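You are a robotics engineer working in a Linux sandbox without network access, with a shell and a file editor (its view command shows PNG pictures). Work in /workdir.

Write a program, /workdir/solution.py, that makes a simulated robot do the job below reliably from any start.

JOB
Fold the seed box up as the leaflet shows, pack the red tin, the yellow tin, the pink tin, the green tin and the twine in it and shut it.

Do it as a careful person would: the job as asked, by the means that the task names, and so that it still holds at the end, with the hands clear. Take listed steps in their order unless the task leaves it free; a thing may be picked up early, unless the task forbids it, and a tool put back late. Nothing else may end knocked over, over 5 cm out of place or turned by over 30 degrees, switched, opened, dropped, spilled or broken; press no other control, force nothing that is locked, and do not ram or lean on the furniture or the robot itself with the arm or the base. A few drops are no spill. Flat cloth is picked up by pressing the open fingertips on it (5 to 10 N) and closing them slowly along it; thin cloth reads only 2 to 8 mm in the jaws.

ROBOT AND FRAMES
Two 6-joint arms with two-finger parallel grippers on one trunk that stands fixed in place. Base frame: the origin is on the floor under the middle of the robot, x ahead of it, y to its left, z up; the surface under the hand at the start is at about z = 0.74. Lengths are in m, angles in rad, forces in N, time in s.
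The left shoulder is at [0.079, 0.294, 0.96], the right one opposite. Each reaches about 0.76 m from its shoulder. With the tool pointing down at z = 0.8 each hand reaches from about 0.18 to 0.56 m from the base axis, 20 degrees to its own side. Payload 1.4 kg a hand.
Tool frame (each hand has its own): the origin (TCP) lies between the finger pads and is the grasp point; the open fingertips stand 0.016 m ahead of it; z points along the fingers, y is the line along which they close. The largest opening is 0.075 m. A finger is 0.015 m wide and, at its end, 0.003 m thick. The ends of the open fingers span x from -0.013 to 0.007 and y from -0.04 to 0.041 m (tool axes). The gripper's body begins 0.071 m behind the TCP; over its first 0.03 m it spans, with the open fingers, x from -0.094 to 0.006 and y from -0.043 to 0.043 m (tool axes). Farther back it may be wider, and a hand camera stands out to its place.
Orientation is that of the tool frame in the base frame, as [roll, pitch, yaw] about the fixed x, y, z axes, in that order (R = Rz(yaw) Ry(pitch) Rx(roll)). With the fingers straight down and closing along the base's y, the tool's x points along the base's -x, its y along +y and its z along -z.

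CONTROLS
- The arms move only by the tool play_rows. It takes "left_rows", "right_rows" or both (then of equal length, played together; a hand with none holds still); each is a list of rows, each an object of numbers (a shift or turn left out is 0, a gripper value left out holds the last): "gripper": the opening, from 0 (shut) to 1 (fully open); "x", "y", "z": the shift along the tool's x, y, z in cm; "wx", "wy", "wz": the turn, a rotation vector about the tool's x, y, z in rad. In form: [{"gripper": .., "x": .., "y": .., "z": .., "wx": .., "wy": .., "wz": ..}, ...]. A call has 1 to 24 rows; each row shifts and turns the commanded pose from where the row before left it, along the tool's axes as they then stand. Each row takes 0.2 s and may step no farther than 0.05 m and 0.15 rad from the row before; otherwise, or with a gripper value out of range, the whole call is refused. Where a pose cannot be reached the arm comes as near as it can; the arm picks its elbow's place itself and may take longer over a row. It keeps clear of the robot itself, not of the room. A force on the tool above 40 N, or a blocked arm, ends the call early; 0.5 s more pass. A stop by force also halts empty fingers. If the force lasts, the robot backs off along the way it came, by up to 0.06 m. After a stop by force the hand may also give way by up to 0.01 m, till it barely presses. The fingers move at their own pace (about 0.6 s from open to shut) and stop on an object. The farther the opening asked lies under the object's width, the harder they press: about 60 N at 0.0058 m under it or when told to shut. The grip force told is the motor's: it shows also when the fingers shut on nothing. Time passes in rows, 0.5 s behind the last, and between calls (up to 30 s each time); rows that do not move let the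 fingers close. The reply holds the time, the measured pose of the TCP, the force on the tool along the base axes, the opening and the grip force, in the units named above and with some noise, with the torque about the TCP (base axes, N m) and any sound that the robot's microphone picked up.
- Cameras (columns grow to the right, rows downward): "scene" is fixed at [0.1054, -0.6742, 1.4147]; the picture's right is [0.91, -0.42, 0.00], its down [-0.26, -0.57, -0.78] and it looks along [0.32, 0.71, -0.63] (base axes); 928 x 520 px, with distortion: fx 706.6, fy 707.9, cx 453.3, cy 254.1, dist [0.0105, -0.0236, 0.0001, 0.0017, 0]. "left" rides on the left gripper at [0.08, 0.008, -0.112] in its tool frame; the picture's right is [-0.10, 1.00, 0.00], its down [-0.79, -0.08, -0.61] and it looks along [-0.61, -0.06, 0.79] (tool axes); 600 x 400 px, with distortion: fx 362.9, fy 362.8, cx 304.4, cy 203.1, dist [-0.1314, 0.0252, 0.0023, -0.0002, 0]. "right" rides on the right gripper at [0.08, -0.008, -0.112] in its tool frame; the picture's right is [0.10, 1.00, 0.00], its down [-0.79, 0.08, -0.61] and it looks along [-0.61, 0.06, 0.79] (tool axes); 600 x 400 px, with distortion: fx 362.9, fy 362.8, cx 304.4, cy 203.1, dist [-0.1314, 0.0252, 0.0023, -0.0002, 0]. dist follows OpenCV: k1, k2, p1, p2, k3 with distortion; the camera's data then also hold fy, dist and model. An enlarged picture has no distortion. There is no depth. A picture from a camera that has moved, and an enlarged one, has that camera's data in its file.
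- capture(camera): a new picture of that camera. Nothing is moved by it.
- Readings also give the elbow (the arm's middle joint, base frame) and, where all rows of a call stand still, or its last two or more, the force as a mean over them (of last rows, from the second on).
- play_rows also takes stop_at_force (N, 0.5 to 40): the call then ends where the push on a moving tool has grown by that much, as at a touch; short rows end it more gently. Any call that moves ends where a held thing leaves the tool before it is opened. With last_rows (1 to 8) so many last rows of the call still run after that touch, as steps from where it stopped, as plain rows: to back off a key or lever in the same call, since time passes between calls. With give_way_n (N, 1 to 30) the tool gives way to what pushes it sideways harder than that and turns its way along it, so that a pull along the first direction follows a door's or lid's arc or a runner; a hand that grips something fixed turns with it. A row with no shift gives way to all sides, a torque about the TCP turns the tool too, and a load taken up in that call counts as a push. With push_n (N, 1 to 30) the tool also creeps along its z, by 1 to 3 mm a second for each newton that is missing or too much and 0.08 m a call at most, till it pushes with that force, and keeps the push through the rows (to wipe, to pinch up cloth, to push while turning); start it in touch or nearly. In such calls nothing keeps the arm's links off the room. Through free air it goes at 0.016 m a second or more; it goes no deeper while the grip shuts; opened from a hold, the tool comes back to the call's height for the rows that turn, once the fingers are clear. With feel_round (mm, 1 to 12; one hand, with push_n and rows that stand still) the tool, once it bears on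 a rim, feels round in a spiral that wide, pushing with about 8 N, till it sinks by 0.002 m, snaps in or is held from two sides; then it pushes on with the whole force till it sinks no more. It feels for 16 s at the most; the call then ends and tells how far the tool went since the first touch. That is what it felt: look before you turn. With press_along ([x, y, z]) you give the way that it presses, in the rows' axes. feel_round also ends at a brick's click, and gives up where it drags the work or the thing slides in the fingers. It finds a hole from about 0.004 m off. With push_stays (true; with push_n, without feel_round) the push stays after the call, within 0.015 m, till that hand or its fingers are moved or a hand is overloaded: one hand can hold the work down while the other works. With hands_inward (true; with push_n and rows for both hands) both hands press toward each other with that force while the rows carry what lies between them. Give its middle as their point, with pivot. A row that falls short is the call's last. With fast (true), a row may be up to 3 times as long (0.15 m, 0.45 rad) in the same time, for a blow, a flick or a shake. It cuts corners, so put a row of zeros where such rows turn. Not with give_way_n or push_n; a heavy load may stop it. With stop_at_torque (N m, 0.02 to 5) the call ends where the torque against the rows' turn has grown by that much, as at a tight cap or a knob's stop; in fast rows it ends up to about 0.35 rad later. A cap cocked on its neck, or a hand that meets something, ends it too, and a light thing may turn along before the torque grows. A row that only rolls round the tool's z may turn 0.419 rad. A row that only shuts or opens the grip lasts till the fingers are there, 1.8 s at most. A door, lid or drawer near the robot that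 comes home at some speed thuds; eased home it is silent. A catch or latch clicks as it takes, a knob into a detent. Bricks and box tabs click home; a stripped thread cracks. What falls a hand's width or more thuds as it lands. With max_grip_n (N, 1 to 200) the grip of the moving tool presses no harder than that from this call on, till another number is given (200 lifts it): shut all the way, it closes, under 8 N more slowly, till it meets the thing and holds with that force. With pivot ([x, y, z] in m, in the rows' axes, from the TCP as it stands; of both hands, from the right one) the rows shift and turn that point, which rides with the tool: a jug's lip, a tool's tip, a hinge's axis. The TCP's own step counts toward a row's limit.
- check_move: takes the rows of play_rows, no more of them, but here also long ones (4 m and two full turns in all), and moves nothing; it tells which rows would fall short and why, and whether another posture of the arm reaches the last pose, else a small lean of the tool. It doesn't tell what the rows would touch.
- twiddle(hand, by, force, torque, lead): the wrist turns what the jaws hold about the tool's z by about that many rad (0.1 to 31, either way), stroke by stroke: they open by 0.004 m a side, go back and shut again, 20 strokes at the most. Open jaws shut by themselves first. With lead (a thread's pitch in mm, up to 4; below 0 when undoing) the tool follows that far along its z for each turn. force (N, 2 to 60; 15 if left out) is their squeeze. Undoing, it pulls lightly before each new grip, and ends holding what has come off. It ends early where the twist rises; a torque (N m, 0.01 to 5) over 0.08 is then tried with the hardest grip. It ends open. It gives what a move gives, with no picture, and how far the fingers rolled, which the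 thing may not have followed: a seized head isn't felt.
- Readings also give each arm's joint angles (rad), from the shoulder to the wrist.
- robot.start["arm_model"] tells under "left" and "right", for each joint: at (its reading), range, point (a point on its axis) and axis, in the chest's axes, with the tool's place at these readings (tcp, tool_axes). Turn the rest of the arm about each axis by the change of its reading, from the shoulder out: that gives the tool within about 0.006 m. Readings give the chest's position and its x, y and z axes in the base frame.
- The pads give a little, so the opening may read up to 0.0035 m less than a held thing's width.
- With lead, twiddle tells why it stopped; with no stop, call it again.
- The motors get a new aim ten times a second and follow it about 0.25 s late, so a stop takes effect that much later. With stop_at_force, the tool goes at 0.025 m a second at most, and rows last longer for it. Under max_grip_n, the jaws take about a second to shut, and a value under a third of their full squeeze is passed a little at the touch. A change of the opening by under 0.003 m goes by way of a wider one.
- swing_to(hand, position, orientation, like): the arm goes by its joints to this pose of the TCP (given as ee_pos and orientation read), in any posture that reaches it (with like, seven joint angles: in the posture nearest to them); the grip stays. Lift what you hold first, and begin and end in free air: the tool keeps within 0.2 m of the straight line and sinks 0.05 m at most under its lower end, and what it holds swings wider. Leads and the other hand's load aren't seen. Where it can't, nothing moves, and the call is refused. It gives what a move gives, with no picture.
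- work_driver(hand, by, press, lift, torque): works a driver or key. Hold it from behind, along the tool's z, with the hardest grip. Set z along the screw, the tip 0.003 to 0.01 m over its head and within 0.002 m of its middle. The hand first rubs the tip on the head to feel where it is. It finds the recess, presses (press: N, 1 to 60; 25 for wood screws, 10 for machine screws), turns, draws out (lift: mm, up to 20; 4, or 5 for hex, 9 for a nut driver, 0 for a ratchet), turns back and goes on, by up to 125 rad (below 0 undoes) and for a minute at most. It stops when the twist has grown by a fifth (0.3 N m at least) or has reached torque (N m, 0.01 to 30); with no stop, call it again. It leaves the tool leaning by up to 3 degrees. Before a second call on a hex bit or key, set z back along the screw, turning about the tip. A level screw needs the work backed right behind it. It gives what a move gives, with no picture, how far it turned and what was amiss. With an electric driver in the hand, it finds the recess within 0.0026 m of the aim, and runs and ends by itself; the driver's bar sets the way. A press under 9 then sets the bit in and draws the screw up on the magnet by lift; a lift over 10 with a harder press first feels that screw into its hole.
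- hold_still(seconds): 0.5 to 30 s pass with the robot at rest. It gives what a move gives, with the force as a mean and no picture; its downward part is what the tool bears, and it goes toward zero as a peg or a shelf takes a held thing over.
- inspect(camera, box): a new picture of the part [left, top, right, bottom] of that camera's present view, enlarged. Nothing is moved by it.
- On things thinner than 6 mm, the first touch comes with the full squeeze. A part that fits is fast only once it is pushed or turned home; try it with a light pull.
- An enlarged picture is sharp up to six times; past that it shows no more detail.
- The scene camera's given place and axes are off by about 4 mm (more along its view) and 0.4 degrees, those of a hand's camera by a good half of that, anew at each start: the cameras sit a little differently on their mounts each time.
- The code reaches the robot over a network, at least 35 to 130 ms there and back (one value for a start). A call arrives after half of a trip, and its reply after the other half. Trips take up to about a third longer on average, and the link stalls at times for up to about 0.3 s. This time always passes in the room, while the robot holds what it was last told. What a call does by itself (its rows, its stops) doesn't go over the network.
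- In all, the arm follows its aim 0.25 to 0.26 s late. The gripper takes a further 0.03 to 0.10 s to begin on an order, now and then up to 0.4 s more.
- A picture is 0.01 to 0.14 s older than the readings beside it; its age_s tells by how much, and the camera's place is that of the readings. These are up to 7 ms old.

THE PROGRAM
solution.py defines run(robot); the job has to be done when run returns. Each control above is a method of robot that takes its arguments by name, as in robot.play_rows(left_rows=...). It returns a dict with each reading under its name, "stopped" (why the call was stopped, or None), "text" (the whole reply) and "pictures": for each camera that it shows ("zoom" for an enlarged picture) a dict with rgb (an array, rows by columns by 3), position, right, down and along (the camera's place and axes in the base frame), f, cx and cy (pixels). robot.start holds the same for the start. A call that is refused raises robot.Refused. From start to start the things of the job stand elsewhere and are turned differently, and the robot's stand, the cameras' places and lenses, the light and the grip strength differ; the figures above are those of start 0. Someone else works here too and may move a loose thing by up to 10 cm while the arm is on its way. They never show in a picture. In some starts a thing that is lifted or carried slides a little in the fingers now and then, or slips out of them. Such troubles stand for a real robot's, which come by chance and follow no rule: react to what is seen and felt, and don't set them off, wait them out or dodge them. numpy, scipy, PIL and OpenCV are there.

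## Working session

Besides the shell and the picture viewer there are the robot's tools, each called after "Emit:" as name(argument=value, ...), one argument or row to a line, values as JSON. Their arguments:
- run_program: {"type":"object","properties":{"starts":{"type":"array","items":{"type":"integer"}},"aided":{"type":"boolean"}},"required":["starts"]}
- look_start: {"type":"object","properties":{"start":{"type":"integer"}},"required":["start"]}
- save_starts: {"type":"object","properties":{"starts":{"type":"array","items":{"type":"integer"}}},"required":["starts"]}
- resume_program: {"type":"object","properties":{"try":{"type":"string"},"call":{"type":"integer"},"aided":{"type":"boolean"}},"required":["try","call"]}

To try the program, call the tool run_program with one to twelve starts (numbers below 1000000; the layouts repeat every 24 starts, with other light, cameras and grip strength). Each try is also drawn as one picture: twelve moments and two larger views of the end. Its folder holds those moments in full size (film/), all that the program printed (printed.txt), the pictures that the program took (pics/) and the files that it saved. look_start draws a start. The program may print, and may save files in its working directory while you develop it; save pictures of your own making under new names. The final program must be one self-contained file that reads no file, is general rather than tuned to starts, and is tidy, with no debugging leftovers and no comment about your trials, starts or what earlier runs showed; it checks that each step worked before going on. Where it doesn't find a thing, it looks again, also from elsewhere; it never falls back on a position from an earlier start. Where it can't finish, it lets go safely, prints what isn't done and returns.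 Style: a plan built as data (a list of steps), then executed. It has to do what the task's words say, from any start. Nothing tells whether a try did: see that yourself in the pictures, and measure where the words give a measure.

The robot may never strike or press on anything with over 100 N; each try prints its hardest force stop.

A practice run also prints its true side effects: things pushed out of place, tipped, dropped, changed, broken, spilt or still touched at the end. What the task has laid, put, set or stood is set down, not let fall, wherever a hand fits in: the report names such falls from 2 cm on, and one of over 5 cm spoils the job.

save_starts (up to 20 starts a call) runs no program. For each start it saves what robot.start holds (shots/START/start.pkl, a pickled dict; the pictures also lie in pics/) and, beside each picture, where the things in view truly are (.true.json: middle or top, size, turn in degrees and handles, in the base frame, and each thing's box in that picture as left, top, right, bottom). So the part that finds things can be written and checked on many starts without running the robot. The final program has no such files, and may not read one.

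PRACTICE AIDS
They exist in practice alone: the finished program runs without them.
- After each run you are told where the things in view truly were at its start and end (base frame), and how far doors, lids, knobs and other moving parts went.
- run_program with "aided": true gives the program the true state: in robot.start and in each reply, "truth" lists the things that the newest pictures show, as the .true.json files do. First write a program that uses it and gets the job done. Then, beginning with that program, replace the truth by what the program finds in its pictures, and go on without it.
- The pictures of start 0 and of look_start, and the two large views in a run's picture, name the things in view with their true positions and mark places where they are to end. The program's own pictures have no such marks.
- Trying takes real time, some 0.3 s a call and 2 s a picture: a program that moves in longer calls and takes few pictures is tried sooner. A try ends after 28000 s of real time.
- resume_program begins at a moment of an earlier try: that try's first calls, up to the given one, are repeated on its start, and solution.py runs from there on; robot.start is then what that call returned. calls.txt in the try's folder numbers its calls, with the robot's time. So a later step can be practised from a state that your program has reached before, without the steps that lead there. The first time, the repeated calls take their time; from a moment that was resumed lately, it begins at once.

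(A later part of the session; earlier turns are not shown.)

```bash
cd /workdir; cat dev/kin.py dev/mot.py
```

```text
import copy
import re
from collections import namedtuple
from contextlib import suppress
from itertools import product

import cv2
import numpy as np
from scipy import ndimage as ndi
from scipy.optimize import least_squares
from scipy.spatial.distance import cdist
from scipy.spatial.transform import Rotation as Rot

HANDS = ('left', 'right')
TABLE = 0.74
UP = np.array([0.0, 0.0, 1.0])
TIP = np.array([0.0, 0.0, 0.016])


def other_hand(hand):
    return HANDS[hand == 'left']


def unit(v):
    v = np.asarray(v, float)
    return v / np.linalg.norm(v)


def rot(axis, angle):
    x, y, z = axis
    k = np.array([[0, -z, y], [z, 0, -x], [-y, x, 0.0]])
    return np.eye(3) + np.sin(angle) * k + (1 - np.cos(angle)) * k @ k


def rx(a):
    c, s = np.cos(a), np.sin(a)
    return np.array([[1, 0, 0], [0, c, -s], [0, s, c]])


def ry(a):
    c, s = np.cos(a), np.sin(a)
    return np.array([[c, 0, s], [0, 1, 0], [-s, 0, c]])


def rz(a):
    c, s = np.cos(a), np.sin(a)
    return np.array([[c, -s, 0], [s, c, 0], [0, 0, 1]])


def rotvec(R):
    return Rot.from_matrix(R).as_rotvec()


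def from_rotvec(w):
    a = np.linalg.norm(w)
    return np.eye(3) if a < 1e-12 else rot(np.asarray(w) / a, a)


def pose(R, p):
    T = np.eye(4)
    T[:3, :3], T[:3, 3] = R, p
    return T


def inverse(T):
    return pose(T[:3, :3].T, -T[:3, :3].T @ T[:3, 3])


def apply(T, p):
    return np.asarray(p) @ T[:3, :3].T + T[:3, 3]


SHOULDER = {'left': np.array([0.06, 0.3, 0.96]), 'right': np.array([0.06, -0.3, 0.96])}
UPPER, FORE, WRIST = 0.264, np.array([0.245, 0.0, 0.06]), 0.074
HAND = np.array([0.1663, 0.0, -0.044])
Q_LOW = np.array([-2.58, -1.536, -1.536, -1.536, -1.536, -2.059])
Q_HIGH = np.array([2.58, 2.059, 1.483, 1.536, 1.536, 2.059])


def read_joints(hand, reading):
    q = np.array(reading[hand + '_joint angles'], float)[[0, 1, 3, 4, 5, 6]] - [0, 0, np.pi / 2, 0, np.pi / 2, 0]
    return q * ([-1, 1, 1, 1, 1, -1] if hand == 'left' else [1, 1, 1, 1, -1, 1])


def chain(hand, q):
    R0 = rz(q[0])
    p1 = SHOULDER[hand] + R0[:, 0] * 0.02
    R1 = R0 @ ry(q[1])
    p2 = p1 + R1[:, 2] * UPPER
    R2 = R1 @ ry(q[2])
    p3 = p2 + R2 @ FORE
    R3 = R2 @ ry(q[3])
    p4 = p3 + R3[:, 0] * WRIST
    R4 = R3 @ rz(q[4])
    R5 = R4 @ rx(q[5])
    points = np.array([SHOULDER[hand], p1, p2, p3, p4, p4])
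    axes = np.array([UP, R0[:, 1], R0[:, 1], R0[:, 1], R3[:, 2], R4[:, 0]])
    return points, axes, pose(R5 @ ry(np.pi / 2), p4 + R5 @ HAND)


def forward(hand, q):
    return chain(hand, q)[2]


def jacobian(hand, q, tool_point=np.zeros(3)):
    points, axes, T = chain(hand, q)
    return np.vstack([np.cross(axes, apply(T, tool_point) - points).T, axes.T])


def solve_joints(hand, T):
    R5 = T[:3, :3] @ ry(-np.pi / 2)
    w = T[:3, 3] - R5 @ HAND - SHOULDER[hand]
    q0 = np.arctan2(w[1], w[0])
    M = rz(-q0) @ R5
    pitch = np.arctan2(-M[2, 0], M[0, 0])
    q4 = np.arcsin(np.clip(M[1, 0], -1, 1))
    N = rz(-q4) @ ry(-pitch) @ M
    r = np.hypot(w[0], w[1]) - 0.02 - WRIST * np.cos(pitch)
    z = w[2] + WRIST * np.sin(pitch)
    fore = np.hypot(FORE[0], FORE[2])
    c = (r * r + z * z - UPPER ** 2 - fore ** 2) / (2 * UPPER * fore)
    bend = np.arccos(np.clip(c, -1, 1))
    q1 = np.arctan2(r, z) - np.arctan2(fore * np.sin(bend), UPPER + fore * np.cos(bend))
    q2 = bend - np.arctan2(FORE[0], FORE[2])
    q = np.array([q0, q1, q2, pitch - q1 - q2, q4, np.arctan2(N[2, 1], N[1, 1])])
    room = min(np.min(q - Q_LOW), np.min(Q_HIGH - q), 8 * (UPPER + fore - np.hypot(r, z)) - 0.05)
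    return q, room
DOWN = np.diag([-1.0, 1.0, -1.0])
OPEN = 0.075
FRICTION = np.array([4.5, 13.5, 8.0, 4.5, 7.5, 7.5]) / 1000
STIFFNESS = np.array([80.0, 80.0, 80.0, 10.0, 10.0, 10.0])
PLAY = 0.0022
# An arm's errors: joint zeros, shift and tilt of its mount, shift and turn of its camera.
ERROR_SPREAD = np.array([0.035] * 6 + [0.01, 0.005, 0.004] + [0.01] * 2 + [0.0015] * 3 + [0.004] * 3)


class Trouble(Exception):
    pass


def attitude(yaw, pitch=0.0, roll=0.0):
    """Fingers down, pitched away from the camera, rolled along the closing line, then turned (degrees)."""
    y, p, r = np.radians([yaw, pitch, roll])
    return rz(y) @ rx(r) @ ry(-p) @ DOWN


def at_tip(R, tip):
    return pose(R, np.asarray(tip) - R @ TIP)


def between(A, B, s):
    R = A[:3, :3] @ from_rotvec(s * rotvec(A[:3, :3].T @ B[:3, :3]))
    return at_tip(R, (1 - s) * apply(A, TIP) + s * apply(B, TIP))


def read_pose(hand, reading):
    return pose(Rot.from_euler('xyz', reading[hand + '_orientation']).as_matrix(), reading[hand + '_ee_pos'])


def mount(hand, error):
    R = from_rotvec([error[9], error[10], 0.0])
    return pose(R, SHOULDER[hand] - R @ SHOULDER[hand] + error[6:9])


def wrist_sag(hand, q):
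    points, axes, T = chain(hand, q)
    torque = np.sum(np.cross(apply(T, [-0.035, 0, -0.11]) - points, [0, 0, -9.0]) * axes, 1)
    return np.tanh(torque / 0.05) * [0, 0, 0, 0.004, 0.002, 0.004]


def true_pose(hand, q, side, error):
    return mount(hand, error) @ forward(hand, q + error[:6] + wrist_sag(hand, q) - PLAY * side)


def make_hand():
    """Balls (x, y, z, radius; tool frame, m) that cover the hand's body, and those of a finger from its pad outward."""
    body = [(x, y, -72, 15) for x in (-80, -56, -32, -8) for y in (-32, -11, 11, 32)]
    body += [(-44, 0, z, 33) for z in (-100, -130, -160)] + [(x, 0, -123, 11) for x in range(0, 70, 16)] + [(86, 0, -121, 22)]
    levels = ((13.5, -7, 2.5), (6, -14, 3), (-3, -22, 4), (-13, -31, 6), (-24, -42, 8), (-37, -56, 11), (-52, -90, 12))
    finger = [(x, r, z, r) for z, edge, r in levels for x in np.linspace(6 - r, edge + r, 4)]
    return np.array(body) / 1000, np.array(finger) / 1000


BODY, FINGER = make_hand()
FINGER_BALLS = 2 * len(FINGER)


def balls(arm, q, width, as_read=False):
    """Centres and radii of balls that cover an arm: fingers first, then the hand's body, then the links."""
    error = 0 * arm.error if as_read else arm.error
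    points, _, T = chain(arm.hand, q + error[:6])
    finger = FINGER + [0, width / 2, 0, 0]
    hand = np.vstack([finger, finger * [1, -1, 1, 1], BODY])
    links = [points[k] + s * (points[k + 1] - points[k]) for k in (1, 2) for s in np.linspace(0.2, 1, 5)] + [points[4]]
    centres = np.vstack([apply(T, hand[:, :3]), links])
    return apply(mount(arm.hand, error), centres), np.r_[hand[:, 3], [0.05] * 5 + [0.044] * 5 + [0.04]]


def gap_to_plate(shape):
    """The room between balls and the plate that the arms stand on."""
    centres, radii = shape
    return np.min(np.hypot(np.maximum(centres[:, 0] - 0.16, 0), np.maximum(centres[:, 2] - 0.85, 0)) - radii)


class Key:
    """Where a hand is to be: tool pose, opening (m), and the force (N, base axes) that a point of it is to push with."""

    def __init__(self, T, grip=None, push=(0, 0, 0), point=TIP, speed=0.15, by_joints=False, rest=0):
        self.T, self.grip, self.push, self.point = T, grip, np.array(push, float), np.array(point, float)
        self.speed, self.by_joints, self.rest = speed, by_joints, rest


class Arm:
    def __init__(self, hand, reading):
        self.hand = hand
        self.error = np.zeros(17)
        self.side, self.bias, self.push = np.zeros(6), np.zeros(6), np.zeros(3)
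        self.point, self.in_doubt = TIP, False
        self.sent = read_pose(hand, reading)
        self.read(reading)
        self.aim = self.q.copy()
        self.grip = self.width

    def read(self, reading):
        self.q = solve_joints(self.hand, read_pose(self.hand, reading))[0]
        self.width = reading[self.hand + '_gripper_width']
        self.force = np.array(reading.get(self.hand + '_mean force', reading[self.hand + '_contact_force']))

    def restart(self, reading):
        self.sent, self.aim, self.push, self.bias = read_pose(self.hand, reading), self.q.copy(), np.zeros(3), np.zeros(6)

    @property
    def T(self):
        return true_pose(self.hand, self.q, self.side, self.error)

    @property
    def tip(self):
        return apply(self.T, TIP)

    @property
    def goal(self):
        return true_pose(self.hand, self.aim, self.side, self.error)

    def needed(self):
        """The push that would bring the fingertips to their goal against what holds them now."""
        J = jacobian(self.hand, self.q, self.point)[:3]
        return self.push + np.linalg.solve(J / STIFFNESS @ J.T, apply(self.goal, self.point) - apply(self.T, self.point))

    def joints(self, T):
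        q, room = solve_joints(self.hand, inverse(mount(self.hand, self.error)) @ T)
        q = q - self.error[:6]
        return q - wrist_sag(self.hand, q), min(room + 0.03, np.min(q - Q_LOW), np.min(Q_HIGH - q))

    def share(self, q, push, point):
        """How much of a push the soft joints can give before the arm counts as blocked or as aimed at the robot itself."""
        J = jacobian(self.hand, q, point)
        lead = J[:3].T @ push / STIFFNESS
        share = 1 / max(1, np.abs(lead).max() / 0.2, np.linalg.norm(J[:3] @ lead) / 0.115, np.linalg.norm(J[3:] @ lead) / 0.35)
        while share * np.linalg.norm(push) > 3 and gap_to_plate(balls(self, q + share * lead, self.width, as_read=True)) < 0.004:
            share *= 0.93
        return share

    def row(self, q, push, grip):
        """The row that leads the joints to q, allowing for their friction and for the push."""
        self.side = np.clip(self.side + (q - self.aim - PLAY * self.side) / 0.004, -1, 1)
        self.aim, self.push = q + PLAY * self.side, push * self.share(q, push, self.point)
        lead = jacobian(self.hand, q, self.point)[:3].T @ self.push / STIFFNESS
        command = np.clip(self.aim + FRICTION * self.side + self.bias + lead, Q_LOW + 0.005, Q_HIGH - 0.005)
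        T = forward(self.hand, command)
        step = inverse(self.sent) @ T
        shift, turn = step[:3, 3], rotvec(step[:3, :3])
        share = min(1.0, 0.0495 / max(np.linalg.norm(shift), 1e-9), 0.149 / max(np.linalg.norm(turn), 1e-9))
        self.sent = self.sent @ pose(from_rotvec(turn * share), shift * share)
        row = dict(zip(('x', 'y', 'z', 'wx', 'wy', 'wz'), map(float, np.r_[100 * shift, turn] * share)))
        if grip is not None and abs(grip - self.grip) > 1e-6:
            self.grip = grip
            row['gripper'] = float(np.clip(grip / OPEN, 0, 1))
        return row, {name: getattr(self, name) for name in ('sent', 'aim', 'side', 'push', 'point', 'grip')}


class Hands:
    def __init__(self, robot):
        self.robot = robot
        self.reading, self.heard = robot.start, ''
        self.arm = {h: Arm(h, robot.start) for h in HANDS}

    def __getitem__(self, hand):
        return self.arm[hand]

    def take(self, reply):
        self.reading = reply
        self.heard += ''.join(line for line in reply['text'].split('\n') if line.startswith('heard'))
        for arm in self.arm.values():
            arm.read(reply)

    def play(self, rows, **options):
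        """Plays rows; where they end early, the arms' commands are set back to what was played."""
        count = len(next(iter(rows.values())))
        for k in range(0, count, 24):
            reply = self.robot.play_rows(**{h + '_rows': [row for row, _ in r[k:k + 24]] for h, r in rows.items()}, **options)
            self.take(reply)
            trouble = reply['stopped'] or ''.join(line for line in reply['text'].split('\n') if 'short by' in line)
            if trouble:
                last = re.search(r'row (\d+)', trouble)
                for hand, played in rows.items():
                    vars(self[hand]).update(played[min(k + int(last[1]), count) - 1 if last else k][1], in_doubt=True)
                for arm in self.arm.values() if reply['stopped'] else ():
                    arm.restart(reply)
                raise Trouble(trouble)

    def move(self, paths, **options):
        """Leads each hand through its keys; the hands pass their n-th keys together."""
        for hand, path in paths.items():
            if min(self[hand].joints(key.T)[1] for key in path) < -0.01:
                raise Trouble(f'a pose is out of the {hand} arm\'s reach')
        rows = {h: [] for h in paths}
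        for n in range(max(map(len, paths.values()))):
            keys = {h: path[min(n, len(path) - 1)] for h, path in paths.items()}
            legs = {h: self.leg(self[h], key) for h, key in keys.items()}
            count = max(c for c, _ in legs.values())
            rest = max(key.rest for key in keys.values())
            for h, key in keys.items():
                arm, grip, push, point = self[h], self[h].grip, self[h].push, self[h].point
                for k in range(count + rest):
                    s = min(1.0, (k + 1) / count)
                    width = None if key.grip is None else grip + s * (key.grip - grip)
                    if width is not None and s < 1 and min(abs(width - arm.grip), abs(width - key.grip)) < 0.0035:
                        width = None
                    arm.point = point + s * (key.point - point)
                    rows[h].append(arm.row(legs[h][1](s), push + s * (key.push - push), width))
        self.play(rows, **options)

    def travel(self, hand, way):
        arm = self[hand]
        arm.bias = np.zeros(6)
        self.move({hand: [Key(true_pose(hand, q, 0, arm.error), speed=0.2, by_joints=True) for q in way]})
        if arm.in_doubt:
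            arm.sent, arm.in_doubt = forward(hand, arm.q + FRICTION * arm.side), False
            self.move({hand: [Key(arm.goal, rest=1)]})

    @staticmethod
    def leg(arm, key):
        A, start = arm.goal, arm.aim - PLAY * arm.side
        end = arm.joints(key.T)[0]

        def joints(s):
            return start + s * (end - start) if key.by_joints else arm.joints(between(A, key.T, s))[0]
        poses = [forward(arm.hand, joints(s)) for s in np.linspace(0, 1, 5)]
        way = 4 * max(np.linalg.norm(P[:3, 3] - Q[:3, 3]) for P, Q in zip(poses, poses[1:]))
        turn = 4 * max(np.linalg.norm(rotvec(P[:3, :3].T @ Q[:3, :3])) for P, Q in zip(poses, poses[1:]))
        return max(1, int(np.ceil(max(way / min(0.2 * key.speed, 0.042), turn / min(1.6 * key.speed, 0.13)) - 0.05))), joints

    def settle(self, hands, within=0.0012, tries=3):
        """Works off what the joints' friction has left of the way; only for hands that touch nothing."""
        for _ in range(tries):
            rows = {}
            for arm in map(self.arm.get, hands):
                if np.linalg.norm(apply(arm.goal, TIP) - arm.tip) > within:
                    miss, side = arm.aim - arm.q, arm.side.copy()
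                    turned = (miss * side < 0) & (np.abs(miss) > 0.003)
                    arm.bias = np.clip(arm.bias + np.where(turned, 0.6, 1.0) * miss, -0.03, 0.03)
                    target = arm.aim - PLAY * side
                    arm.side = np.where(turned, np.sign(miss), side)
                    arm.aim = target + PLAY * arm.side
                    rows[arm.hand] = [arm.row(target, arm.push, None)]
            if not rows:
                break
            self.play(rows)
```

```bash
cd /workdir; cat dev/world.py dev/box.py; F="== 3 near" N=25 dev/lg 056 2 6
```

```text
def gap_between(first, second):
    return np.min(cdist(first[0], second[0]) - first[1][:, None] - second[1])


def gap_between_arms(first, second):
    """The room between two arms, less the distance that the robot itself keeps round its links."""
    links = first[1][:, None] > 0.035, second[1] > 0.035
    return np.min(cdist(first[0], second[0]) - first[1][:, None] - second[1] - np.where(links[0] | links[1], 0.05, 0.005))


def make_edges(outline):
    along = np.roll(outline, -1, 0) - outline
    normals = np.c_[along[:, 1], -along[:, 0]] / np.linalg.norm(along, axis=1)[:, None]
    return normals, np.sum(normals * outline, 1)


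EDGES = {name: make_edges(panel[3]) for name, panel in PANELS.items()}


def beyond_outline(name, points):
    normals, offsets = EDGES[name]
    return np.max(points[..., :2] @ normals.T - offsets, -1)


CELL = 0.005
GRID = np.stack(np.meshgrid(np.arange(0.1, 0.9, CELL), np.arange(-0.6, 0.7, CELL), [TABLE], indexing='ij'), -1)[:, :, 0]


class World:
    """What is known of the box and of what else stands on the table."""

    def __init__(self):
        self.box = box_frame(0.33, 0.1, 0)
        self.fold = dict.fromkeys(PANELS, 0.0)
        self.goods, self.packed = {}, {}
        self.clutter = np.ones((2, 2, 2))

    def frames(self, **changes):
        return panel_frames(self.box, {k: np.radians(changes.get(k, a)) for k, a in self.fold.items()})

    def feet(self):
        return {**self.goods, **{name: apply(self.box, place) for name, place in self.packed.items()}}

    def gap_to_box(self, shape, frames):
        centres, radii = shape
        gap = 1.0
        for name, F in frames.items():
            local = apply(inverse(F), centres)
            gap = min(gap, np.min(np.hypot(np.maximum(beyond_outline(name, local), 0), local[:, 2]) - radii))
        return gap - CARD / 2

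    def gap_to_room(self, shape, picking=False):
        centres, radii = shape
        table = (centres[:, 2] - radii)[FINGER_BALLS:] - TABLE
        return min(gap_to_plate(shape), table.min(), np.min((self.to_clutter(centres) - radii)[FINGER_BALLS * picking:]))

    def furnish(self, heights):
        solid = heights[..., None] > CELL * np.arange(80)
        self.clutter = (ndi.distance_transform_edt(~solid) * CELL).astype(np.float32)

    def to_clutter(self, points):
        return ndi.map_coordinates(self.clutter, np.moveaxis((points - GRID[0, 0]) / CELL, -1, 0), order=1, mode='nearest')


def resting_joints(hand):
    return np.array([0.7 if hand == 'left' else -0.5, 0.05, 0.05, 1.3, 0.0, 0.0])


class Router:
    """Finds ways through free air for the arms."""

    def __init__(self, hands, world):
        self.hands, self.world = hands, world

    def gap(self, arm, q, frames, other):
        shape = balls(arm, q, arm.width)
        return min(self.world.gap_to_box(shape, frames), self.world.gap_to_room(shape), gap_between_arms(shape, other),
                   np.min(shape[0][:, 2] - shape[1]) - TABLE)

    def way(self, hand, start, end, other_joints):
        """Joint places that lead an arm from start to end, clear of everything; None if none is found."""
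        arm, partner = self.hands[hand], self.hands[other_hand(hand)]
        frames, other = self.world.frames(), balls(partner, other_joints, partner.width)
        ends = [(forward(hand, q), self.gap(arm, q, frames, other)) for q in (start, end)]
        if gap_between_arms(balls(arm, end, arm.width), other) < 0:
            return None

        def free(a, b):
            for s in sorted(np.linspace(0, 1, 3 + int(np.abs((b - a) * [3, 3, 3, 2, 2, 1]).max() / 0.08)), key=lambda s: abs(s - 0.5)):
                q = a + s * (b - a)
                place = forward(hand, q)[:3, 3]
                need = min([0.03] + [gap - 0.002 + 0.15 * np.linalg.norm(place - T[:3, 3]) for T, gap in ends])
                if self.gap(arm, q, frames, other) < need:
                    return False
            return True

        def raised(q, height):
            T = forward(hand, q)
            inward = (SHOULDER[hand] - T[:3, 3]) * [1, 1, 0]
            for share in (0, 0.1, 0.2):
                joints, room = solve_joints(hand, pose(T[:3, :3], T[:3, 3] + height * UP + share * inward))
                if room > 0:
                    return joints
            return q
        if free(start, end):
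            return [end]
        lifts = [(raised(start, h), raised(end, h)) for h in (0.04, 0.09, 0.16)]
        for a, b in lifts:
            for places in ([b], [a], [a, b]):
                if all(map(free, [start] + places, places + [end])):
                    return places + [end]
        outs = [a for a, _ in lifts if free(start, a)][-1:]
        ins = [b for _, b in lifts if free(b, end)][-1:]
        chance = np.random.default_rng(0)
        for n in range(80):
            via = (start + end) / 2 + chance.random() * (resting_joints(hand) - (start + end) / 2) + chance.normal(0, 0.3, 6)
            via = np.clip(via, Q_LOW + 0.2, Q_HIGH - 0.2)
            if solve_joints(hand, forward(hand, via))[1] > 0.1 and self.gap(arm, via, frames, other) > 0.03:
                a, b = (outs if n % 2 else []), (ins if n % 4 < 2 else [])
                if free(([start] + a)[-1], via) and free(via, (b + [end])[0]):
                    return a + [via] + b + [end]
        return None

    def go(self, **targets):
        """Brings hands to poses (None: to rest), one after the other; a hand without a target steps aside if need be."""
        goals = {h: resting_joints(h) if T is None else self.hands[h].joints(T)[0] for h, T in targets.items()}
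        moves = list(goals.items())
        rests = [(h, resting_joints(h)) for h in HANDS]
        orders = [moves, moves[::-1]] + [[r] + m for r in rests for m in (moves, moves[::-1])] + [rests + moves, rests[::-1] + moves]
        for order in orders:
            places, legs = {h: self.hands[h].aim for h in HANDS}, []
            for hand, q in order:
                if np.abs(q - places[hand]).max() > 0.01:
                    legs.append((hand, self.way(hand, places[hand], q, places[other_hand(hand)])))
                    places[hand] = q
                    if legs[-1][1] is None:
                        break
            else:
                for hand, way in legs:
                    self.hands.travel(hand, way)
                return
        raise Trouble('no free way for the arms')
# The blank in its own frame (mm): u across it (far side positive), v toward the front wall, w up.
CARD = 0.003
MID = TABLE + CARD / 2


def mirrored(points):
    return [(-u, v) for u, v in points]


def both_halves(points):
    return points + mirrored(points)[::-1]


def make_panels():
    panels = {
        'floor': (None, (0, 0), (1, 0), both_halves([(96.5, -76.5), (96.5, 76.5)])),
        'front': ('floor', (0, 76.6), (1, 0), both_halves([(97, 76.6), (97, 127.8)])),
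        'top': ('front', (0, 127.8), (1, 0), both_halves([(93.5, 127.8), (93.5, 134.2)])),
        'inner': ('top', (0, 134.2), (1, 0), both_halves([(93.5, 134.2), (91.5, 184)])),
        'back': ('floor', (0, -76.6), (-1, 0), both_halves([(97, -127.8), (97, -76.6)])),
        'lid': ('back', (0, -127.8), (-1, 0), both_halves([(92.5, -271), (92.5, -127.8)])),
        'flap': ('lid', (0, -271), (-1, 0), both_halves([(74, -314.5), (86, -271)])),
    }
    ear = [(100, 73.3), (146, 73.3), (146, 114), (137, 132), (100, 132)]
    wing = [(92.5, -265), (134.5, -249), (134.5, -182), (123, -159), (109, -141.5), (92.5, -133.5)]
    for s, name in ((1, 'far'), (-1, 'near')):
        def put(points, t=1):
            return [(s * u, t * v) for u, v in points][::s * t]
        side = name + ' side'
        panels[side] = ('floor', (96.5 * s, 0), (0, -s), put([(96.5, -73.3), (148, -73.3), (148, 73.3), (96.5, 73.3)]))
        panels[name + ' front ear'] = (side, (0, 73.3), (1, 0), put(ear))
        panels[name + ' back ear'] = (side, (0, -73.3), (-1, 0), put(ear, -1))
        panels[name + ' wing'] = ('lid', (92.5 * s, 0), (0, -s), put(wing))
    return {k: (parent, np.array([*p, 0]) / 1000, np.array([*a, 0.0]), np.array(outline, float) / 1000)
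            for k, (parent, p, a, outline) in panels.items()}


PANELS = make_panels()


def panel_frames(T, angles):
    """The place of each panel's flat coordinates, for a box at T with these fold angles (rad)."""
    frames = {}
    for name, (parent, point, axis, _) in PANELS.items():
        if parent is None:
            frames[name] = T
        else:
            R = rot(axis, angles.get(name, 0.0))
            frames[name] = frames[parent] @ pose(R, point - R @ point)
    return frames


def box_frame(x, y, yaw):
    return pose(rz(yaw), [x, y, MID])


def moved(box, change):
    return box @ box_frame(*change) @ pose(np.eye(3), [0, 0, -MID])


def yaw_of(T):
    return np.arctan2(T[1, 0], T[0, 0])
## 2
== 3 near side up
arrange -0.0011 ['right', -25, 1, 15] [-10, 50]
  view 0  share 0.87 score 91 lead 181 doubt 2.2 {}
look v34 err -0 3 -0 | 
TROUBLE [<1648 in side>, <1566 in raise_panel>, <1502 in lift_edge>] right hand out of reach, approached as far as the arm can: row 1 (row 1: the arm would meet the robot's body; short by 0.014 m and 
  view 0  share 0.92 score 244 lead 27 doubt 2.1 {'NS': 19}
  view 1  share 0.92 score 429 lead 8 doubt 1.5 {'NS': 18}
  view 2  share 0.92 score 661 lead 35 doubt 1.5 {'NS': 0}
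look v37 err -0 -0 0 | 
place [355.  40.] 0.0 room 16
arrange -0.0033 ['left', 25, -1, 0] [-10, -50]
  view 0  share 0.92 score 97 lead 96 doubt 2.2 {}
look v38 err 1 -1 0 | 
TROUBLE [<1648 in side>, <1566 in raise_panel>, <1502 in lift_edge>] left hand out of reach, approached as far as the arm can: row 3 (row 3: the arm would meet the robot's body; short by 0.016 m and 0
  view 0  share 0.94 score 208 lead 104 doubt 2.4 {'NS': -1}
  view 1  share 0.96 score 449 lead 246 doubt 1.7 {'NS': -1}
look v40 err 1 -0 -0 | 
place [355.  40.] 0.0 room 16
arrange -0.0023 ['right', -25, 1, 15] [-10, 50]
  view 0  share 0.88 score 96 lead 173 doubt 2.2 {}
look v41 err 0 2 -0 | 
TROUBLE [<1648 in side>, <1566 in raise_panel>, <1502 in lift_edge>] right hand out of reach, approached as far as the arm can: row 1 (row 1: the arm would meet the robot's body; short by 0.01 m and 0
GIVEN UP
## 6
== 3 near side up
arrange -0.0068 ['left', 25, 1, -15] [20, -50]
  view 0  share 0.92 score 109 lead 163 doubt 2.1 {}
look v42 err -0 -0 1 | 
TROUBLE [<1648 in side>, <1566 in raise_panel>, <1502 in lift_edge>] left hand out of reach, approached as far as the arm can: row 1 (row 1: the arm would meet the robot's body; short by 0.022 m and 0
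  view 0  share 0.89 score 46 lead 107 doubt 24.4 {'NS': 0}
  view 1  share 0.66 score -36 lead 6 doubt 1.9 {'NS': 63}
  view 2  share 0.70 score 21 lead 7 doubt 1.4 {'NS': 65}
look v45 err 0 0 1 NS:65/0 | 
place [345. 140.] 0.0 room 15
arrange 0.0092 ['left', 25, 1, -15] [-40, -50]
  view 0  share 0.72 score 38 lead 230 doubt 2.2 {}
  view 1  share 0.75 score 107 lead 451 doubt 1.5 {}
  view 2  share 0.81 score 293 lead 753 doubt 1.2 {}
look v48 err -1 -1 1 NS:65/0 | 
  view 0  share 0.89 score 119 lead 14 doubt 3.1 {'NS': -2}
  view 1  share 0.94 score 257 lead 140 doubt 2.0 {'NS': -1}
look v50 err -1 -0 1 | 
TROUBLE [<1648 in side>, <1566 in raise_panel>, <1502 in lift_edge>] left hand out of reach, approached as far as the arm can: row 3 (row 3: the arm would meet the robot's body; short by 0.012 m and 0
  view 0  share 0.89 score 47 lead 1 doubt 24.3 {'NS': -1}
  view 1  share 0.89 score 221 lead 26 doubt 1.8 {'NS': 30}
look v52 err 1 -1 0 NS:30/0 | 
place [345. 140.] 0.0 room 15
arrange -0.0018 ['left', 25, 1, -15] [20, -50]
  view 0  share 0.78 score 64 lead 142 doubt 2.1 {}
```

```bash
cd /workdir; grep -l check_move dev/*.py dev/old/* 2>/dev/null; cat dev/p5.py; grep -h -A3 "check_move" runs/0*/calls.txt | head -8 | cut -c1-300; cat dev/eyes.py
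```

```text
dev/p1.py
def probe(self):
    hand='right'; arm=self.hands[hand]
    def k(pitch,h,f=0,pt=(-56,0,-37),**how): return key_in(self.world.box,attitude(90,pitch),(0,-85,47.5+h),pt,(0,0,-f),**how)
    def t(label,*keys,**o):
        try: self.hands.move({hand:list(keys)},**o)
        except Trouble as e: print('T',str(e)[:60])
        rep(self,hand,label)
    self.open_to(hand,75)
    self.router.go(right=k(-15,70).T,left=None)
    self.look(hand)
    for p in (-15,-25):
        print(arm.joints(k(p,0).T)[1].round(2)*10)
        self.hands.move({hand:[k(p,25,speed=.1)]}); self.hands.settle([hand])
        for h in (12,6,0): t(f'h{h}',k(p,h,speed=.03))
        for f in (5,10,18): t(f'f{f}',k(p,0,f,rest=2))
        snap(self,0.12,(0,-.08,.04))
        t('up',k(p,0,0,rest=1),k(p,40))
Job.probe=probe
PLAN[8:]=[('probe','probe')]
5 5.3 s check_move
6 5.4 s check_move
7 16.0 s hold_still
8 16.1 s capture
9 18.7 s play_rows
--
3 5.4 s check_move
4 5.5 s check_move
class Moved(Trouble):
    pass


class Eyes:
    """Takes pictures with the hands' cameras and keeps the world up to date from them."""

    def __init__(self, robot, hands, world, router):
        self.robot, self.hands, self.world, self.router = robot, hands, world, router
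        self.lenses = {h: View(robot.start['pictures'][h]) for h in HANDS}
        self.mounts = {h: inverse(read_pose(h, robot.start)) @ self.lenses[h].T for h in HANDS}
        self.chance = np.random.default_rng(1)

    def outlook(self, hand, q):
        """What a hand's camera would have in view with the arm's joints at q."""
        arm, view = self.hands[hand], copy.copy(self.lenses[hand])
        view.posture = hand, q, arm.side.copy(), self.mounts[hand]
        view.T = camera_pose(*view.posture, arm.error)
        view.free = uncovered(view, [balls(a, q if a is arm else a.q, a.width) for a in self.hands.arm.values()])
        return view

    def picture(self, hand):
        reply = self.robot.capture(camera=hand)
        taken = View(reply['pictures'][hand])
        view = self.outlook(hand, solve_joints(hand, taken.T @ inverse(self.mounts[hand]))[0])
        view.rgb = taken.rgb
        if DEV: keep(self, view, reply)
        return view

    def viewpoint(self, hand, target, R, distance):
        """The joints with which the camera has the target in the free, upper half of its picture; None if there is no room."""
        arm, partner = self.hands[hand], self.hands[other_hand(hand)]
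        q, reach = arm.joints(pose(R, target - R @ apply(self.mounts[hand], distance * unit([0, -0.25, 1]))))
        if reach > 0.1 and self.router.gap(arm, q, self.world.frames(), balls(partner, partner.q, partner.width)) > 0.025:
            return q
        return None

    def viewpoints(self, hand, target, scatter, distances, count):
        """Viewpoints drawn by chance, half of them with the hand turned much as it is now."""
        found, draw = [], self.chance.uniform
        for n in range(12 * count):
            R = attitude(draw(-130, 130), draw(-25, 25), draw(-25, 25)) if n % 2 else from_rotvec(draw(-0.6, 0.6, 3)) @ self.hands[hand].T[:3, :3]
            q = self.viewpoint(hand, target + draw(-1, 1, 3) * scatter, R, draw(*distances)) if R[2, 2] < -0.7 else None
            if q is not None and forward(hand, q)[2, 3] > TABLE + 0.5 * distances[0]:
                found.append(q)
            if len(found) == count:
                break
        return found

    def go_to_first(self, hand, choices):
        """Takes the hand to the first of these joint places that a free way leads to, and leaves the other hand alone."""
        for q in choices[:6]:
            way = self.router.way(hand, self.hands[hand].aim, q, self.hands[other_hand(hand)].q)
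            if way:
                self.hands.travel(hand, way)
                return True
        return False

    def track(self, hand, unsure, wide, most=3):
        """The fit to as many pictures, each from where it tells most, as it takes to be sure; None if nothing fits."""
        tracker, arm, fit = Tracker(self.world, unsure), self.hands[hand], None
        for count in range(most):
            if count or wide or most > 1 and tracker.doubts([self.outlook(hand, arm.q)])[0] > 0.03:
                _, panels, corners = tracker.corners(tracker.box, tracker.angles)
                target = corners[panels == panels[-1]].mean(0) * 0.7 + corners[panels == 0].mean(0) * 0.3
                choices = self.viewpoints(hand, target, np.array([0.05, 0.05, 0]), (0.28, 0.36) if wide else (0.17, 0.3), 24)
                costs = tracker.doubts([self.outlook(hand, q) for q in choices]) * [1 + 0.1 * np.abs(q - arm.q).max() for q in choices]
                if not self.go_to_first(hand, [choices[k] for k in np.argsort(costs)]) and count:
                    break
            tracker.add(self.picture(hand))
            fit, lead = tracker.fit(wide and tracker.box is self.world.box)
            if fit.share > 0.65:
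                tracker.box, tracker.angles = fit.box, fit.angles
            doubt = tracker.doubts([None])[0]
            if DEV: print(f'  view {count} {"wide" * wide} share {fit.share:.2f} score {fit.score:.0f} lead {lead:.0f} doubt {1000 * doubt:.1f}', {short(n): round(fit.angles[NAMES.index(n)]) for n in unsure})
            if fit.share > 0.75 and lead > 8 and doubt < 0.003 and count >= bool(unsure):
                break
        return fit if fit.share > 0.68 and doubt < 0.008 else None

    def accept(self, fit):
        change = inverse(self.world.box) @ fit.box
        self.world.box, self.world.fold = fit.box, dict(zip(NAMES, fit.angles))
        if DEV: report_look(self)
        if np.linalg.norm(change[:2, 3]) > 0.015 or abs(yaw_of(change)) > 0.1:
            raise Moved('the box has shifted')

    def look(self, hand, expected=None, back=True):
        """Finds the box's place, and the angles of the panels that are expected to have changed."""
        arm, unsure = self.hands[hand], list(expected or ())
        self.world.fold.update(expected or {})
        home = arm.aim - PLAY * arm.side
        for wide in (False, True, True):
            fit = self.track(hand, unsure, wide)
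            if fit:
                break
        else:
            raise Trouble('the box does not look as expected')
        self.accept(fit)
        if back and np.abs(arm.aim - home).max() > 0.02 and not self.go_to_first(hand, [home]):
            raise Trouble('no free way back to the work')

    def first_look(self, hand, x, y, yaw):
        """The flat blank's place as one picture from above shows it, or None."""
        self.router.go(**{hand: at_tip(attitude(yaw, -12), [x, y, 0.97]), other_hand(hand): None})
        view = self.picture(hand)
        box = search_blank(view)
        placed = place_camera(view, box)
        return placed and view.T @ inverse(placed[0])

    def spread_viewpoints(self, hand, count):
        """Views of the blank in postures as unlike each other as the arm allows."""
        found, draw = [], self.chance.uniform
        for _ in range(600):
            target = apply(self.world.box, [draw(-0.06, 0.06), draw(-0.2, 0.1), 0])
            q = self.viewpoint(hand, target, attitude(draw(-130, 130), draw(-25, 20), draw(-25, 25)), draw(0.22, 0.3))
            if q is not None and forward(hand, q)[2, 3] > TABLE + 0.13 and solve_joints(hand, forward(hand, q))[1] > 0.17:
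                found.append(q)
        chosen = found[:1]
        while len(chosen) < min(count, len(found)):
            chosen.append(max(found, key=lambda q: min(np.linalg.norm((q - c) * [2, 2, 2, 1.5, 1.5, 0.6]) for c in chosen)))
        return sorted(chosen, key=lambda q: q[5])

    def overview(self, hand, x, y, turn=0):
        """A picture of a place of the table from high above, or None where the hand cannot get there."""
        bearing = np.degrees(np.arctan2(y - SHOULDER[hand][1], x - SHOULDER[hand][0])) + turn
        choices = [self.viewpoint(hand, np.array([x, y, TABLE]), attitude(bearing, pitch), distance)
                   for distance, pitch in product((0.34, 0.3, 0.26), (-10, 0, 10, 20, 30, 45))]
        if self.go_to_first(hand, [q for q in choices if q is not None and forward(hand, q)[2, 3] > TABLE + 0.14]):
            return self.picture(hand)
        return None

    def survey(self):
        """Finds the flat blank, learns from pictures of it how the arms differ from their readings, and maps the table."""
        for place in (('left', 0.28, 0.1, 0), ('right', 0.28, -0.05, 0), ('left', 0.3, 0.25, 0), ('left', 0.35, 0.1, -60), ('right', 0.35, 0, 60)):
            first = self.first_look(*place)
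            if first is not None:
                break
        else:
            raise Trouble('the flat box was not found')
        box = self.world.box = box_frame(*first[:2, 3], yaw_of(first))
        views, around = [], {'left': ((0.66, 0.05), (0.66, 0.28), (0.45, 0.45)), 'right': ((0.66, 0.0), (0.64, -0.2), (0.42, -0.3))}
        for hand in HANDS[::-1]:
            self.router.go(**{other_hand(hand): None})
            views += [self.picture(hand) for q in self.spread_viewpoints(hand, 9) if self.go_to_first(hand, [q])]
            views += filter(None, [self.overview(hand, *spot) for spot in around[hand]])
        last = self.first_look(*place)
        if last is None or np.linalg.norm((last - first)[:2, 3]) > 0.005 or abs(yaw_of(last) - yaw_of(first)) > 0.03:
            raise Moved('the flat box has shifted')
        shots = [(view.posture, *placed) for view in views for placed in [place_camera(view, box)] if placed]
        if min(sum(shot[0][0] == hand for shot in shots) for hand in HANDS) < 5:
            raise Trouble('too few pictures show the flat box')
        errors, self.world.box = calibrate(shots, box)
        for hand in HANDS:
            self.hands[hand].error = errors[hand]
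        for view in views:
            view.T = camera_pose(*view.posture, errors[view.posture[0]])
        for name in GOODS:
            sightings = list(filter(None, [spot(view, name, (0.6, 0.03, SHELF), 0.36) for view in views[9:]]))
            self.world.goods[name] = max(sightings, key=lambda s: s[1])[0] if sightings else self.search(name)
        self.world.furnish(clutter_heights(bare_table(views, self.world.box), np.array(list(self.world.goods.values()))))
        if DEV: report_survey(self, len(shots))

    def search(self, name, around=None):
        """Looks for a thing from above: where it was, then all over the table."""
        box = self.world.box[:2, 3]
        places = [(0.6, 0.15), (0.6, -0.1), box, (0.45, 0.3), (0.45, -0.2), (0.25, 0.2), (0.25, -0.1), (0.7, 0.3), (0.7, -0.2)]
        for n, (x, y) in enumerate(([] if around is None else [around[:2]] * 3) + places):
            hand = HANDS[y < 0]
            self.router.go(**{other_hand(hand): None})
            view = self.overview(hand, x, y, (0, 35, -35)[n % 3])
            seen = view and spot(view, name, (x, y, SHELF), 0.3)
            if seen:
                return seen[0]
        raise Trouble(f'the {name} was not found')
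```

```bash
cd /workdir; F="== 10 far" N=130 dev/lg 056 0
```

```text
## 0
== 10 far wing up
arrange 0.008 ['right', -230, 1, -15] [-20, -185]
  view 0  share 0.87 score 49 lead 95 doubt 3.1 {}
  view 1  share 0.87 score 196 lead 356 doubt 1.7 {}
look v67 err -1 1 1 | 
[735] L -25 -187 -4 e -5 -2 -5 w0.1/46 n 0 1 -15 | box 375 147 3
[748] R 71 -231 1 e -2 -1 -0 w56.4/0 n 0 0 -5 | FW=8
  view 0  share 0.87 score 49 lead 1 doubt 5.3 {'FW': 21}
  view 1  share 0.93 score 156 lead 46 doubt 2.3 {'FW': 8}
look v69 err 1 1 0 | 
[765] R 125 -229 12 e -3 1 -3 w74.8/1 n -6 0 3 | FW=24
[766] R 121 -230 20 e 0 0 -5 w74.8/0 n -6 -1 3 | FW=38
[767] R 108 -230 31 e -2 0 -1 w74.8/0 n -6 0 1 | FW=60
[768] R 81 -231 32 e -14 -1 -4 w74.8/0 n -5 0 -1 | FW=102
[769] R 59 -232 17 e -11 -2 -11 w74.8/0 n -3 -1 -0 | FW=151
[770] R 57 -231 7 e 0 -1 2 w74.9/0 n 0 1 -3 | FW=172
[781] R 93 -229 70 e 0 1 -6 w74.8/0 n -1 -1 3 | FW=103
  view 0  share 0.88 score 55 lead 24 doubt 3.5 {'FW': 101}
  view 1  share 0.94 score 196 lead 76 doubt 2.0 {'FW': 101}
look v71 err 1 1 0 | 
-- call 399 t 792 cpu 15
== 11 near wing up
arrange -0.0 ['right', -230, 1, 30] [-40, -185]
  view 0  share 0.92 score 145 lead 145 doubt 2.9 {}
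look v72 err -2 1 0 | box 376 147 3
[834] R -60 -229 1 e 0 1 -0 w68.0/0 n 0 0 -5 | NW=4
  view 0  share 0.89 score 99 lead 99 doubt 3.1 {'NW': 5}
  view 1  share 0.88 score 185 lead 75 doubt 2.0 {'NW': 6}
look v74 err -2 2 0 | 
[851] R -128 -229 13 e 2 1 -2 w75.1/0 n 6 -1 4 | NW=22
[852] R -123 -230 22 e 0 0 -3 w75.1/0 n 5 -1 4 | box 376 147 4 NW=36
[853] R -96 -228 38 e 16 2 6 w75.1/0 n 5 1 -1 | NW=78
[854] R -68 -224 34 e 16 6 -2 w75.1/0 n 2 -2 2 | NW=122
[856] R -67 -227 21 e -6 3 1 w75.1/0 n 1 -1 -1 | NW=139
[856] R -65 -228 17 e -6 2 1 w75.1/0 n 1 -1 -2 | NW=148
[857] R -63 -228 13 e -6 2 1 w75.1/0 n 1 -1 -2 | NW=156
[858] R -61 -228 9 e -5 2 1 w75.1/0 n 1 -1 -2 | NW=166
[859] R -60 -228 6 e -5 2 1 w75.1/0 n 0 -1 -3 | NW=172
[869] R -93 -230 75 e 2 0 -1 w75.1/0 n 0 0 1 | NW=103
  view 0  share 0.87 score 108 lead 52 doubt 3.0 {'NW': 104}
  view 1  share 0.89 score 223 lead 60 doubt 2.0 {'NW': 104}
look v76 err -2 0 0 | 
-- call 443 t 880 cpu 15
== 12 lid flap up
arrange 0.0136 ['right', 25, -1, 15] [0, -50]
  view 0  share 0.90 score 70 lead 189 doubt 3.2 {}
  view 1  share 0.89 score 265 lead 672 doubt 1.7 {}
look v78 err 1 2 0 inner:100/91 | 
[910] R 26 -274 124 e 1 4 -3 w75.1/0 n 0 2 0 | box 376 148 4 flap=3 back=16 lid=20
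[912] R 29 -235 163 e 4 10 -5 w58.9/0 n -1 0 2 | back=0
  view 0  share 0.95 score 124 lead 6 doubt 6.0 {'back': -1, 'lid': 5, 'flap': 4}
  view 1  share 0.93 score 377 lead 75 doubt 2.0 {'back': 0, 'lid': 4, 'flap': 5}
look v80 err 0 -0 0 flap:5/1 inner:100/91 | flap=1
[940] R 26 -322 4 e 1 1 -1 w74.0/0 n 0 0 1 | lid=4
[945] R 26 -268 123 e 1 -2 -7 w64.0/1 n -1 2 3 | flap=3 back=16 lid=22
[946] R 26 -233 162 e 1 -2 -5 w44.9/0 n -1 2 3 | back=21 lid=31
[952] R 28 -303 130 e 3 -1 -2 w73.7/0 n -1 0 1 | back=4 flap=1
  view 0  share 0.94 score 124 lead 6 doubt 5.7 {'back': 3, 'lid': 11, 'flap': 10}
  view 1  share 0.92 score 339 lead 524 doubt 2.1 {'back': 3, 'lid': 10, 'flap': 4}
look v82 err -0 0 0 inner:99/91 | lid=9
[981] R 30 -169 197 e 5 -3 -2 w35.3/1 n -1 1 1 | flap=3 back=35 lid=38
[983] R 29 -161 198 e 4 2 -3 w1.8/61 n -1 0 2 | flap=8 back=34
[987] R 29 -253 48 e 4 2 -4 w1.8/60 n -1 0 -1 | flap=112 back=0 lid=8
[992] R 28 -257 96 e 3 -1 -2 w1.8/60 n -1 0 1 | flap=68 back=8 lid=16
[994] R 33 -257 159 e 2 -1 -1 w50.3/0 n 0 0 0 | flap=63
  view 0  share 0.93 score 127 lead 244 doubt 4.1 {'back': 9, 'lid': 16, 'flap': 63}
  view 1  share 0.96 score 330 lead 46 doubt 1.9 {'back': 6, 'lid': 19, 'flap': 61}
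look v84 err -0 1 0 inner:99/91 | 
-- call 499 t 1014 cpu 45
== 13 pack the red tin
carry red tin 7.1 left [-6. 28.] [-3. 28.] [55. 20.]
good v85 red tin 0.85 [5. 1.] | box 376 147 4
[1032] L 219 -79 70 e -1 1 -8 w40.4/35 n -1 0 2 | red [593  86 805]
[1034] L 53 19 75 e -2 -1 -1 w40.4/36 n 0 0 0 | red [422 171 811]
  view 0  share 0.88 score 115 lead 139 doubt 2.4 {}
look v86 err 1 1 -0 inner:98/91 | 
[1037] L 52 20 40 e -3 1 -3 w40.4/36 n 0 0 1 | red [422 172 776]
[1040] L 55 20 16 e 0 0 2 w40.4/35 n 1 0 -4 | red [427 170 753]
good v87 red tin 0.99 [-1.  2.] | 
-- call 519 t 1044 cpu 3
== 14 pack the yellow tin
carry yellow tin 6.7 right [62. 44.] [121.  44.] [-55.  20.]
good v88 yellow tin 1.06 [3. 3.] | 
[1062] R 211 -142 69 e -2 -1 -8 w40.9/35 n -1 -1 2 | yellow [594  16 807]
[1065] R -52 20 73 e 3 0 -2 w40.9/35 n 0 0 1 | box 369 161 3 back=6 red [420 183 753] yellow [324 162 810]
  view 0  share 0.75 score 44 lead 93 doubt 2.5 {}
look v89 err -2 2 2 inner:98/91 | 
TROUBLE [<1895 in pack>, <1865 in carry>, <1178 in accept>] the box has shifted | 
  view 0  share 0.84 score 103 lead 249 doubt 2.1 {}
look v90 err 0 -0 1 inner:98/91 | yellow [322 160 753]
place [365. 150.] 6.0 room 17
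  view 0  share 0.95 score 166 lead 357 doubt 2.3 {}
look v91 err 0 -1 0 inner:98/91 | 
[1093] L 98 0 31 e 1 0 1 w2.5/59 n 0 0 -0 | box 371 161 3
[1094] L 95 -9 30 e 0 2 1 w2.6/31 n 0 0 -0 | box 369 150 5 red [419 173 753] yellow [321 147 753]
[1096] L 98 -1 79 e 0 -1 -6 w40.4/0 n 0 0 2 | box 369 148 5
  view 0  share 0.96 score 168 lead 34 doubt 2.4 {'FS': 88}
  view 1  share 0.97 score 295 lead 105 doubt 1.6 {'FS': 89}
look v93 err -0 -1 -0 inner:98/91 | 
carry yellow tin 7.5 left [-42.  12.] [-28.  12.] [-55.  20.]
good v94 yellow tin 0.88 [-2.  1.] | 
TROUBLE [<1895 in pack>, <1846 in carry>] the yellow tin has shifted | 
  view 0  share 0.88 score 131 lead 146 doubt 2.1 {}
look v95 err -1 -0 0 inner:98/91 | 
place [365. 150.] 6.0 room 17
carry yellow tin 7.7 right [45. 12.] [44. 12.] [-55. -32.]
good v96 yellow tin 0.99 [2. 2.] | 
[1138] R -45 1 68 e 0 -2 -7 w40.8/35 n 0 0 2 | yellow [322 144 809]
[1139] R -54 -35 70 e 1 -3 -6 w40.8/34 n 0 0 2 | yellow [317 107 811]
  view 0  share 0.87 score 163 lead 227 doubt 2.1 {}
look v97 err -0 1 0 inner:98/91 | 
[1143] R -54 -34 46 e 1 -2 3 w40.8/35 n 0 1 -1 | yellow [318 109 786]
[1146] R -56 -34 13 e -1 -2 -2 w40.8/35 n 0 0 -3 | yellow [318 109 754]
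[1150] R -54 -32 79 e 1 0 -6 w75.4/0 n 0 0 2 | NBE=88
good v98 yellow tin 0.85 [-0.  3.] | 
-- call 584 t 1151 cpu 17
== 15 pack the pink tin
carry pink tin 7.1 right [41. 36.] [122.  36.] [-55.  20.]
good v99 pink tin 0.97 [3. 4.] | 
[1165] R 208 -214 69 e -1 -1 -9 w41.1/36 n -1 0 2 | pink [592 -48 807]
[1168] R -53 21 72 e 2 1 -4 w41.1/35 n 0 -1 1 | pink [316 161 809]
  view 0  share 0.72 score 30 lead 91 doubt 2.3 {}
look v100 err -1 1 0 NFE:93/90 inner:98/91 | 
[1172] R -55 18 42 e 0 -2 -1 w41.1/35 n 0 0 0 | pink [313 158 779]
[1175] R -54 20 15 e 1 0 1 w41.1/35 n 0 0 -3 | pink [314 161 753]
good v101 pink tin 0.85 [-1.  2.] | 
-- call 604 t 1180 cpu 3
== 16 pack the green tin
carry green tin 5.3 left [-67.  52.] [-70.  52.] [ 55. -32.]
good v102 green tin 0.36 [ 9. -6.] | 
```

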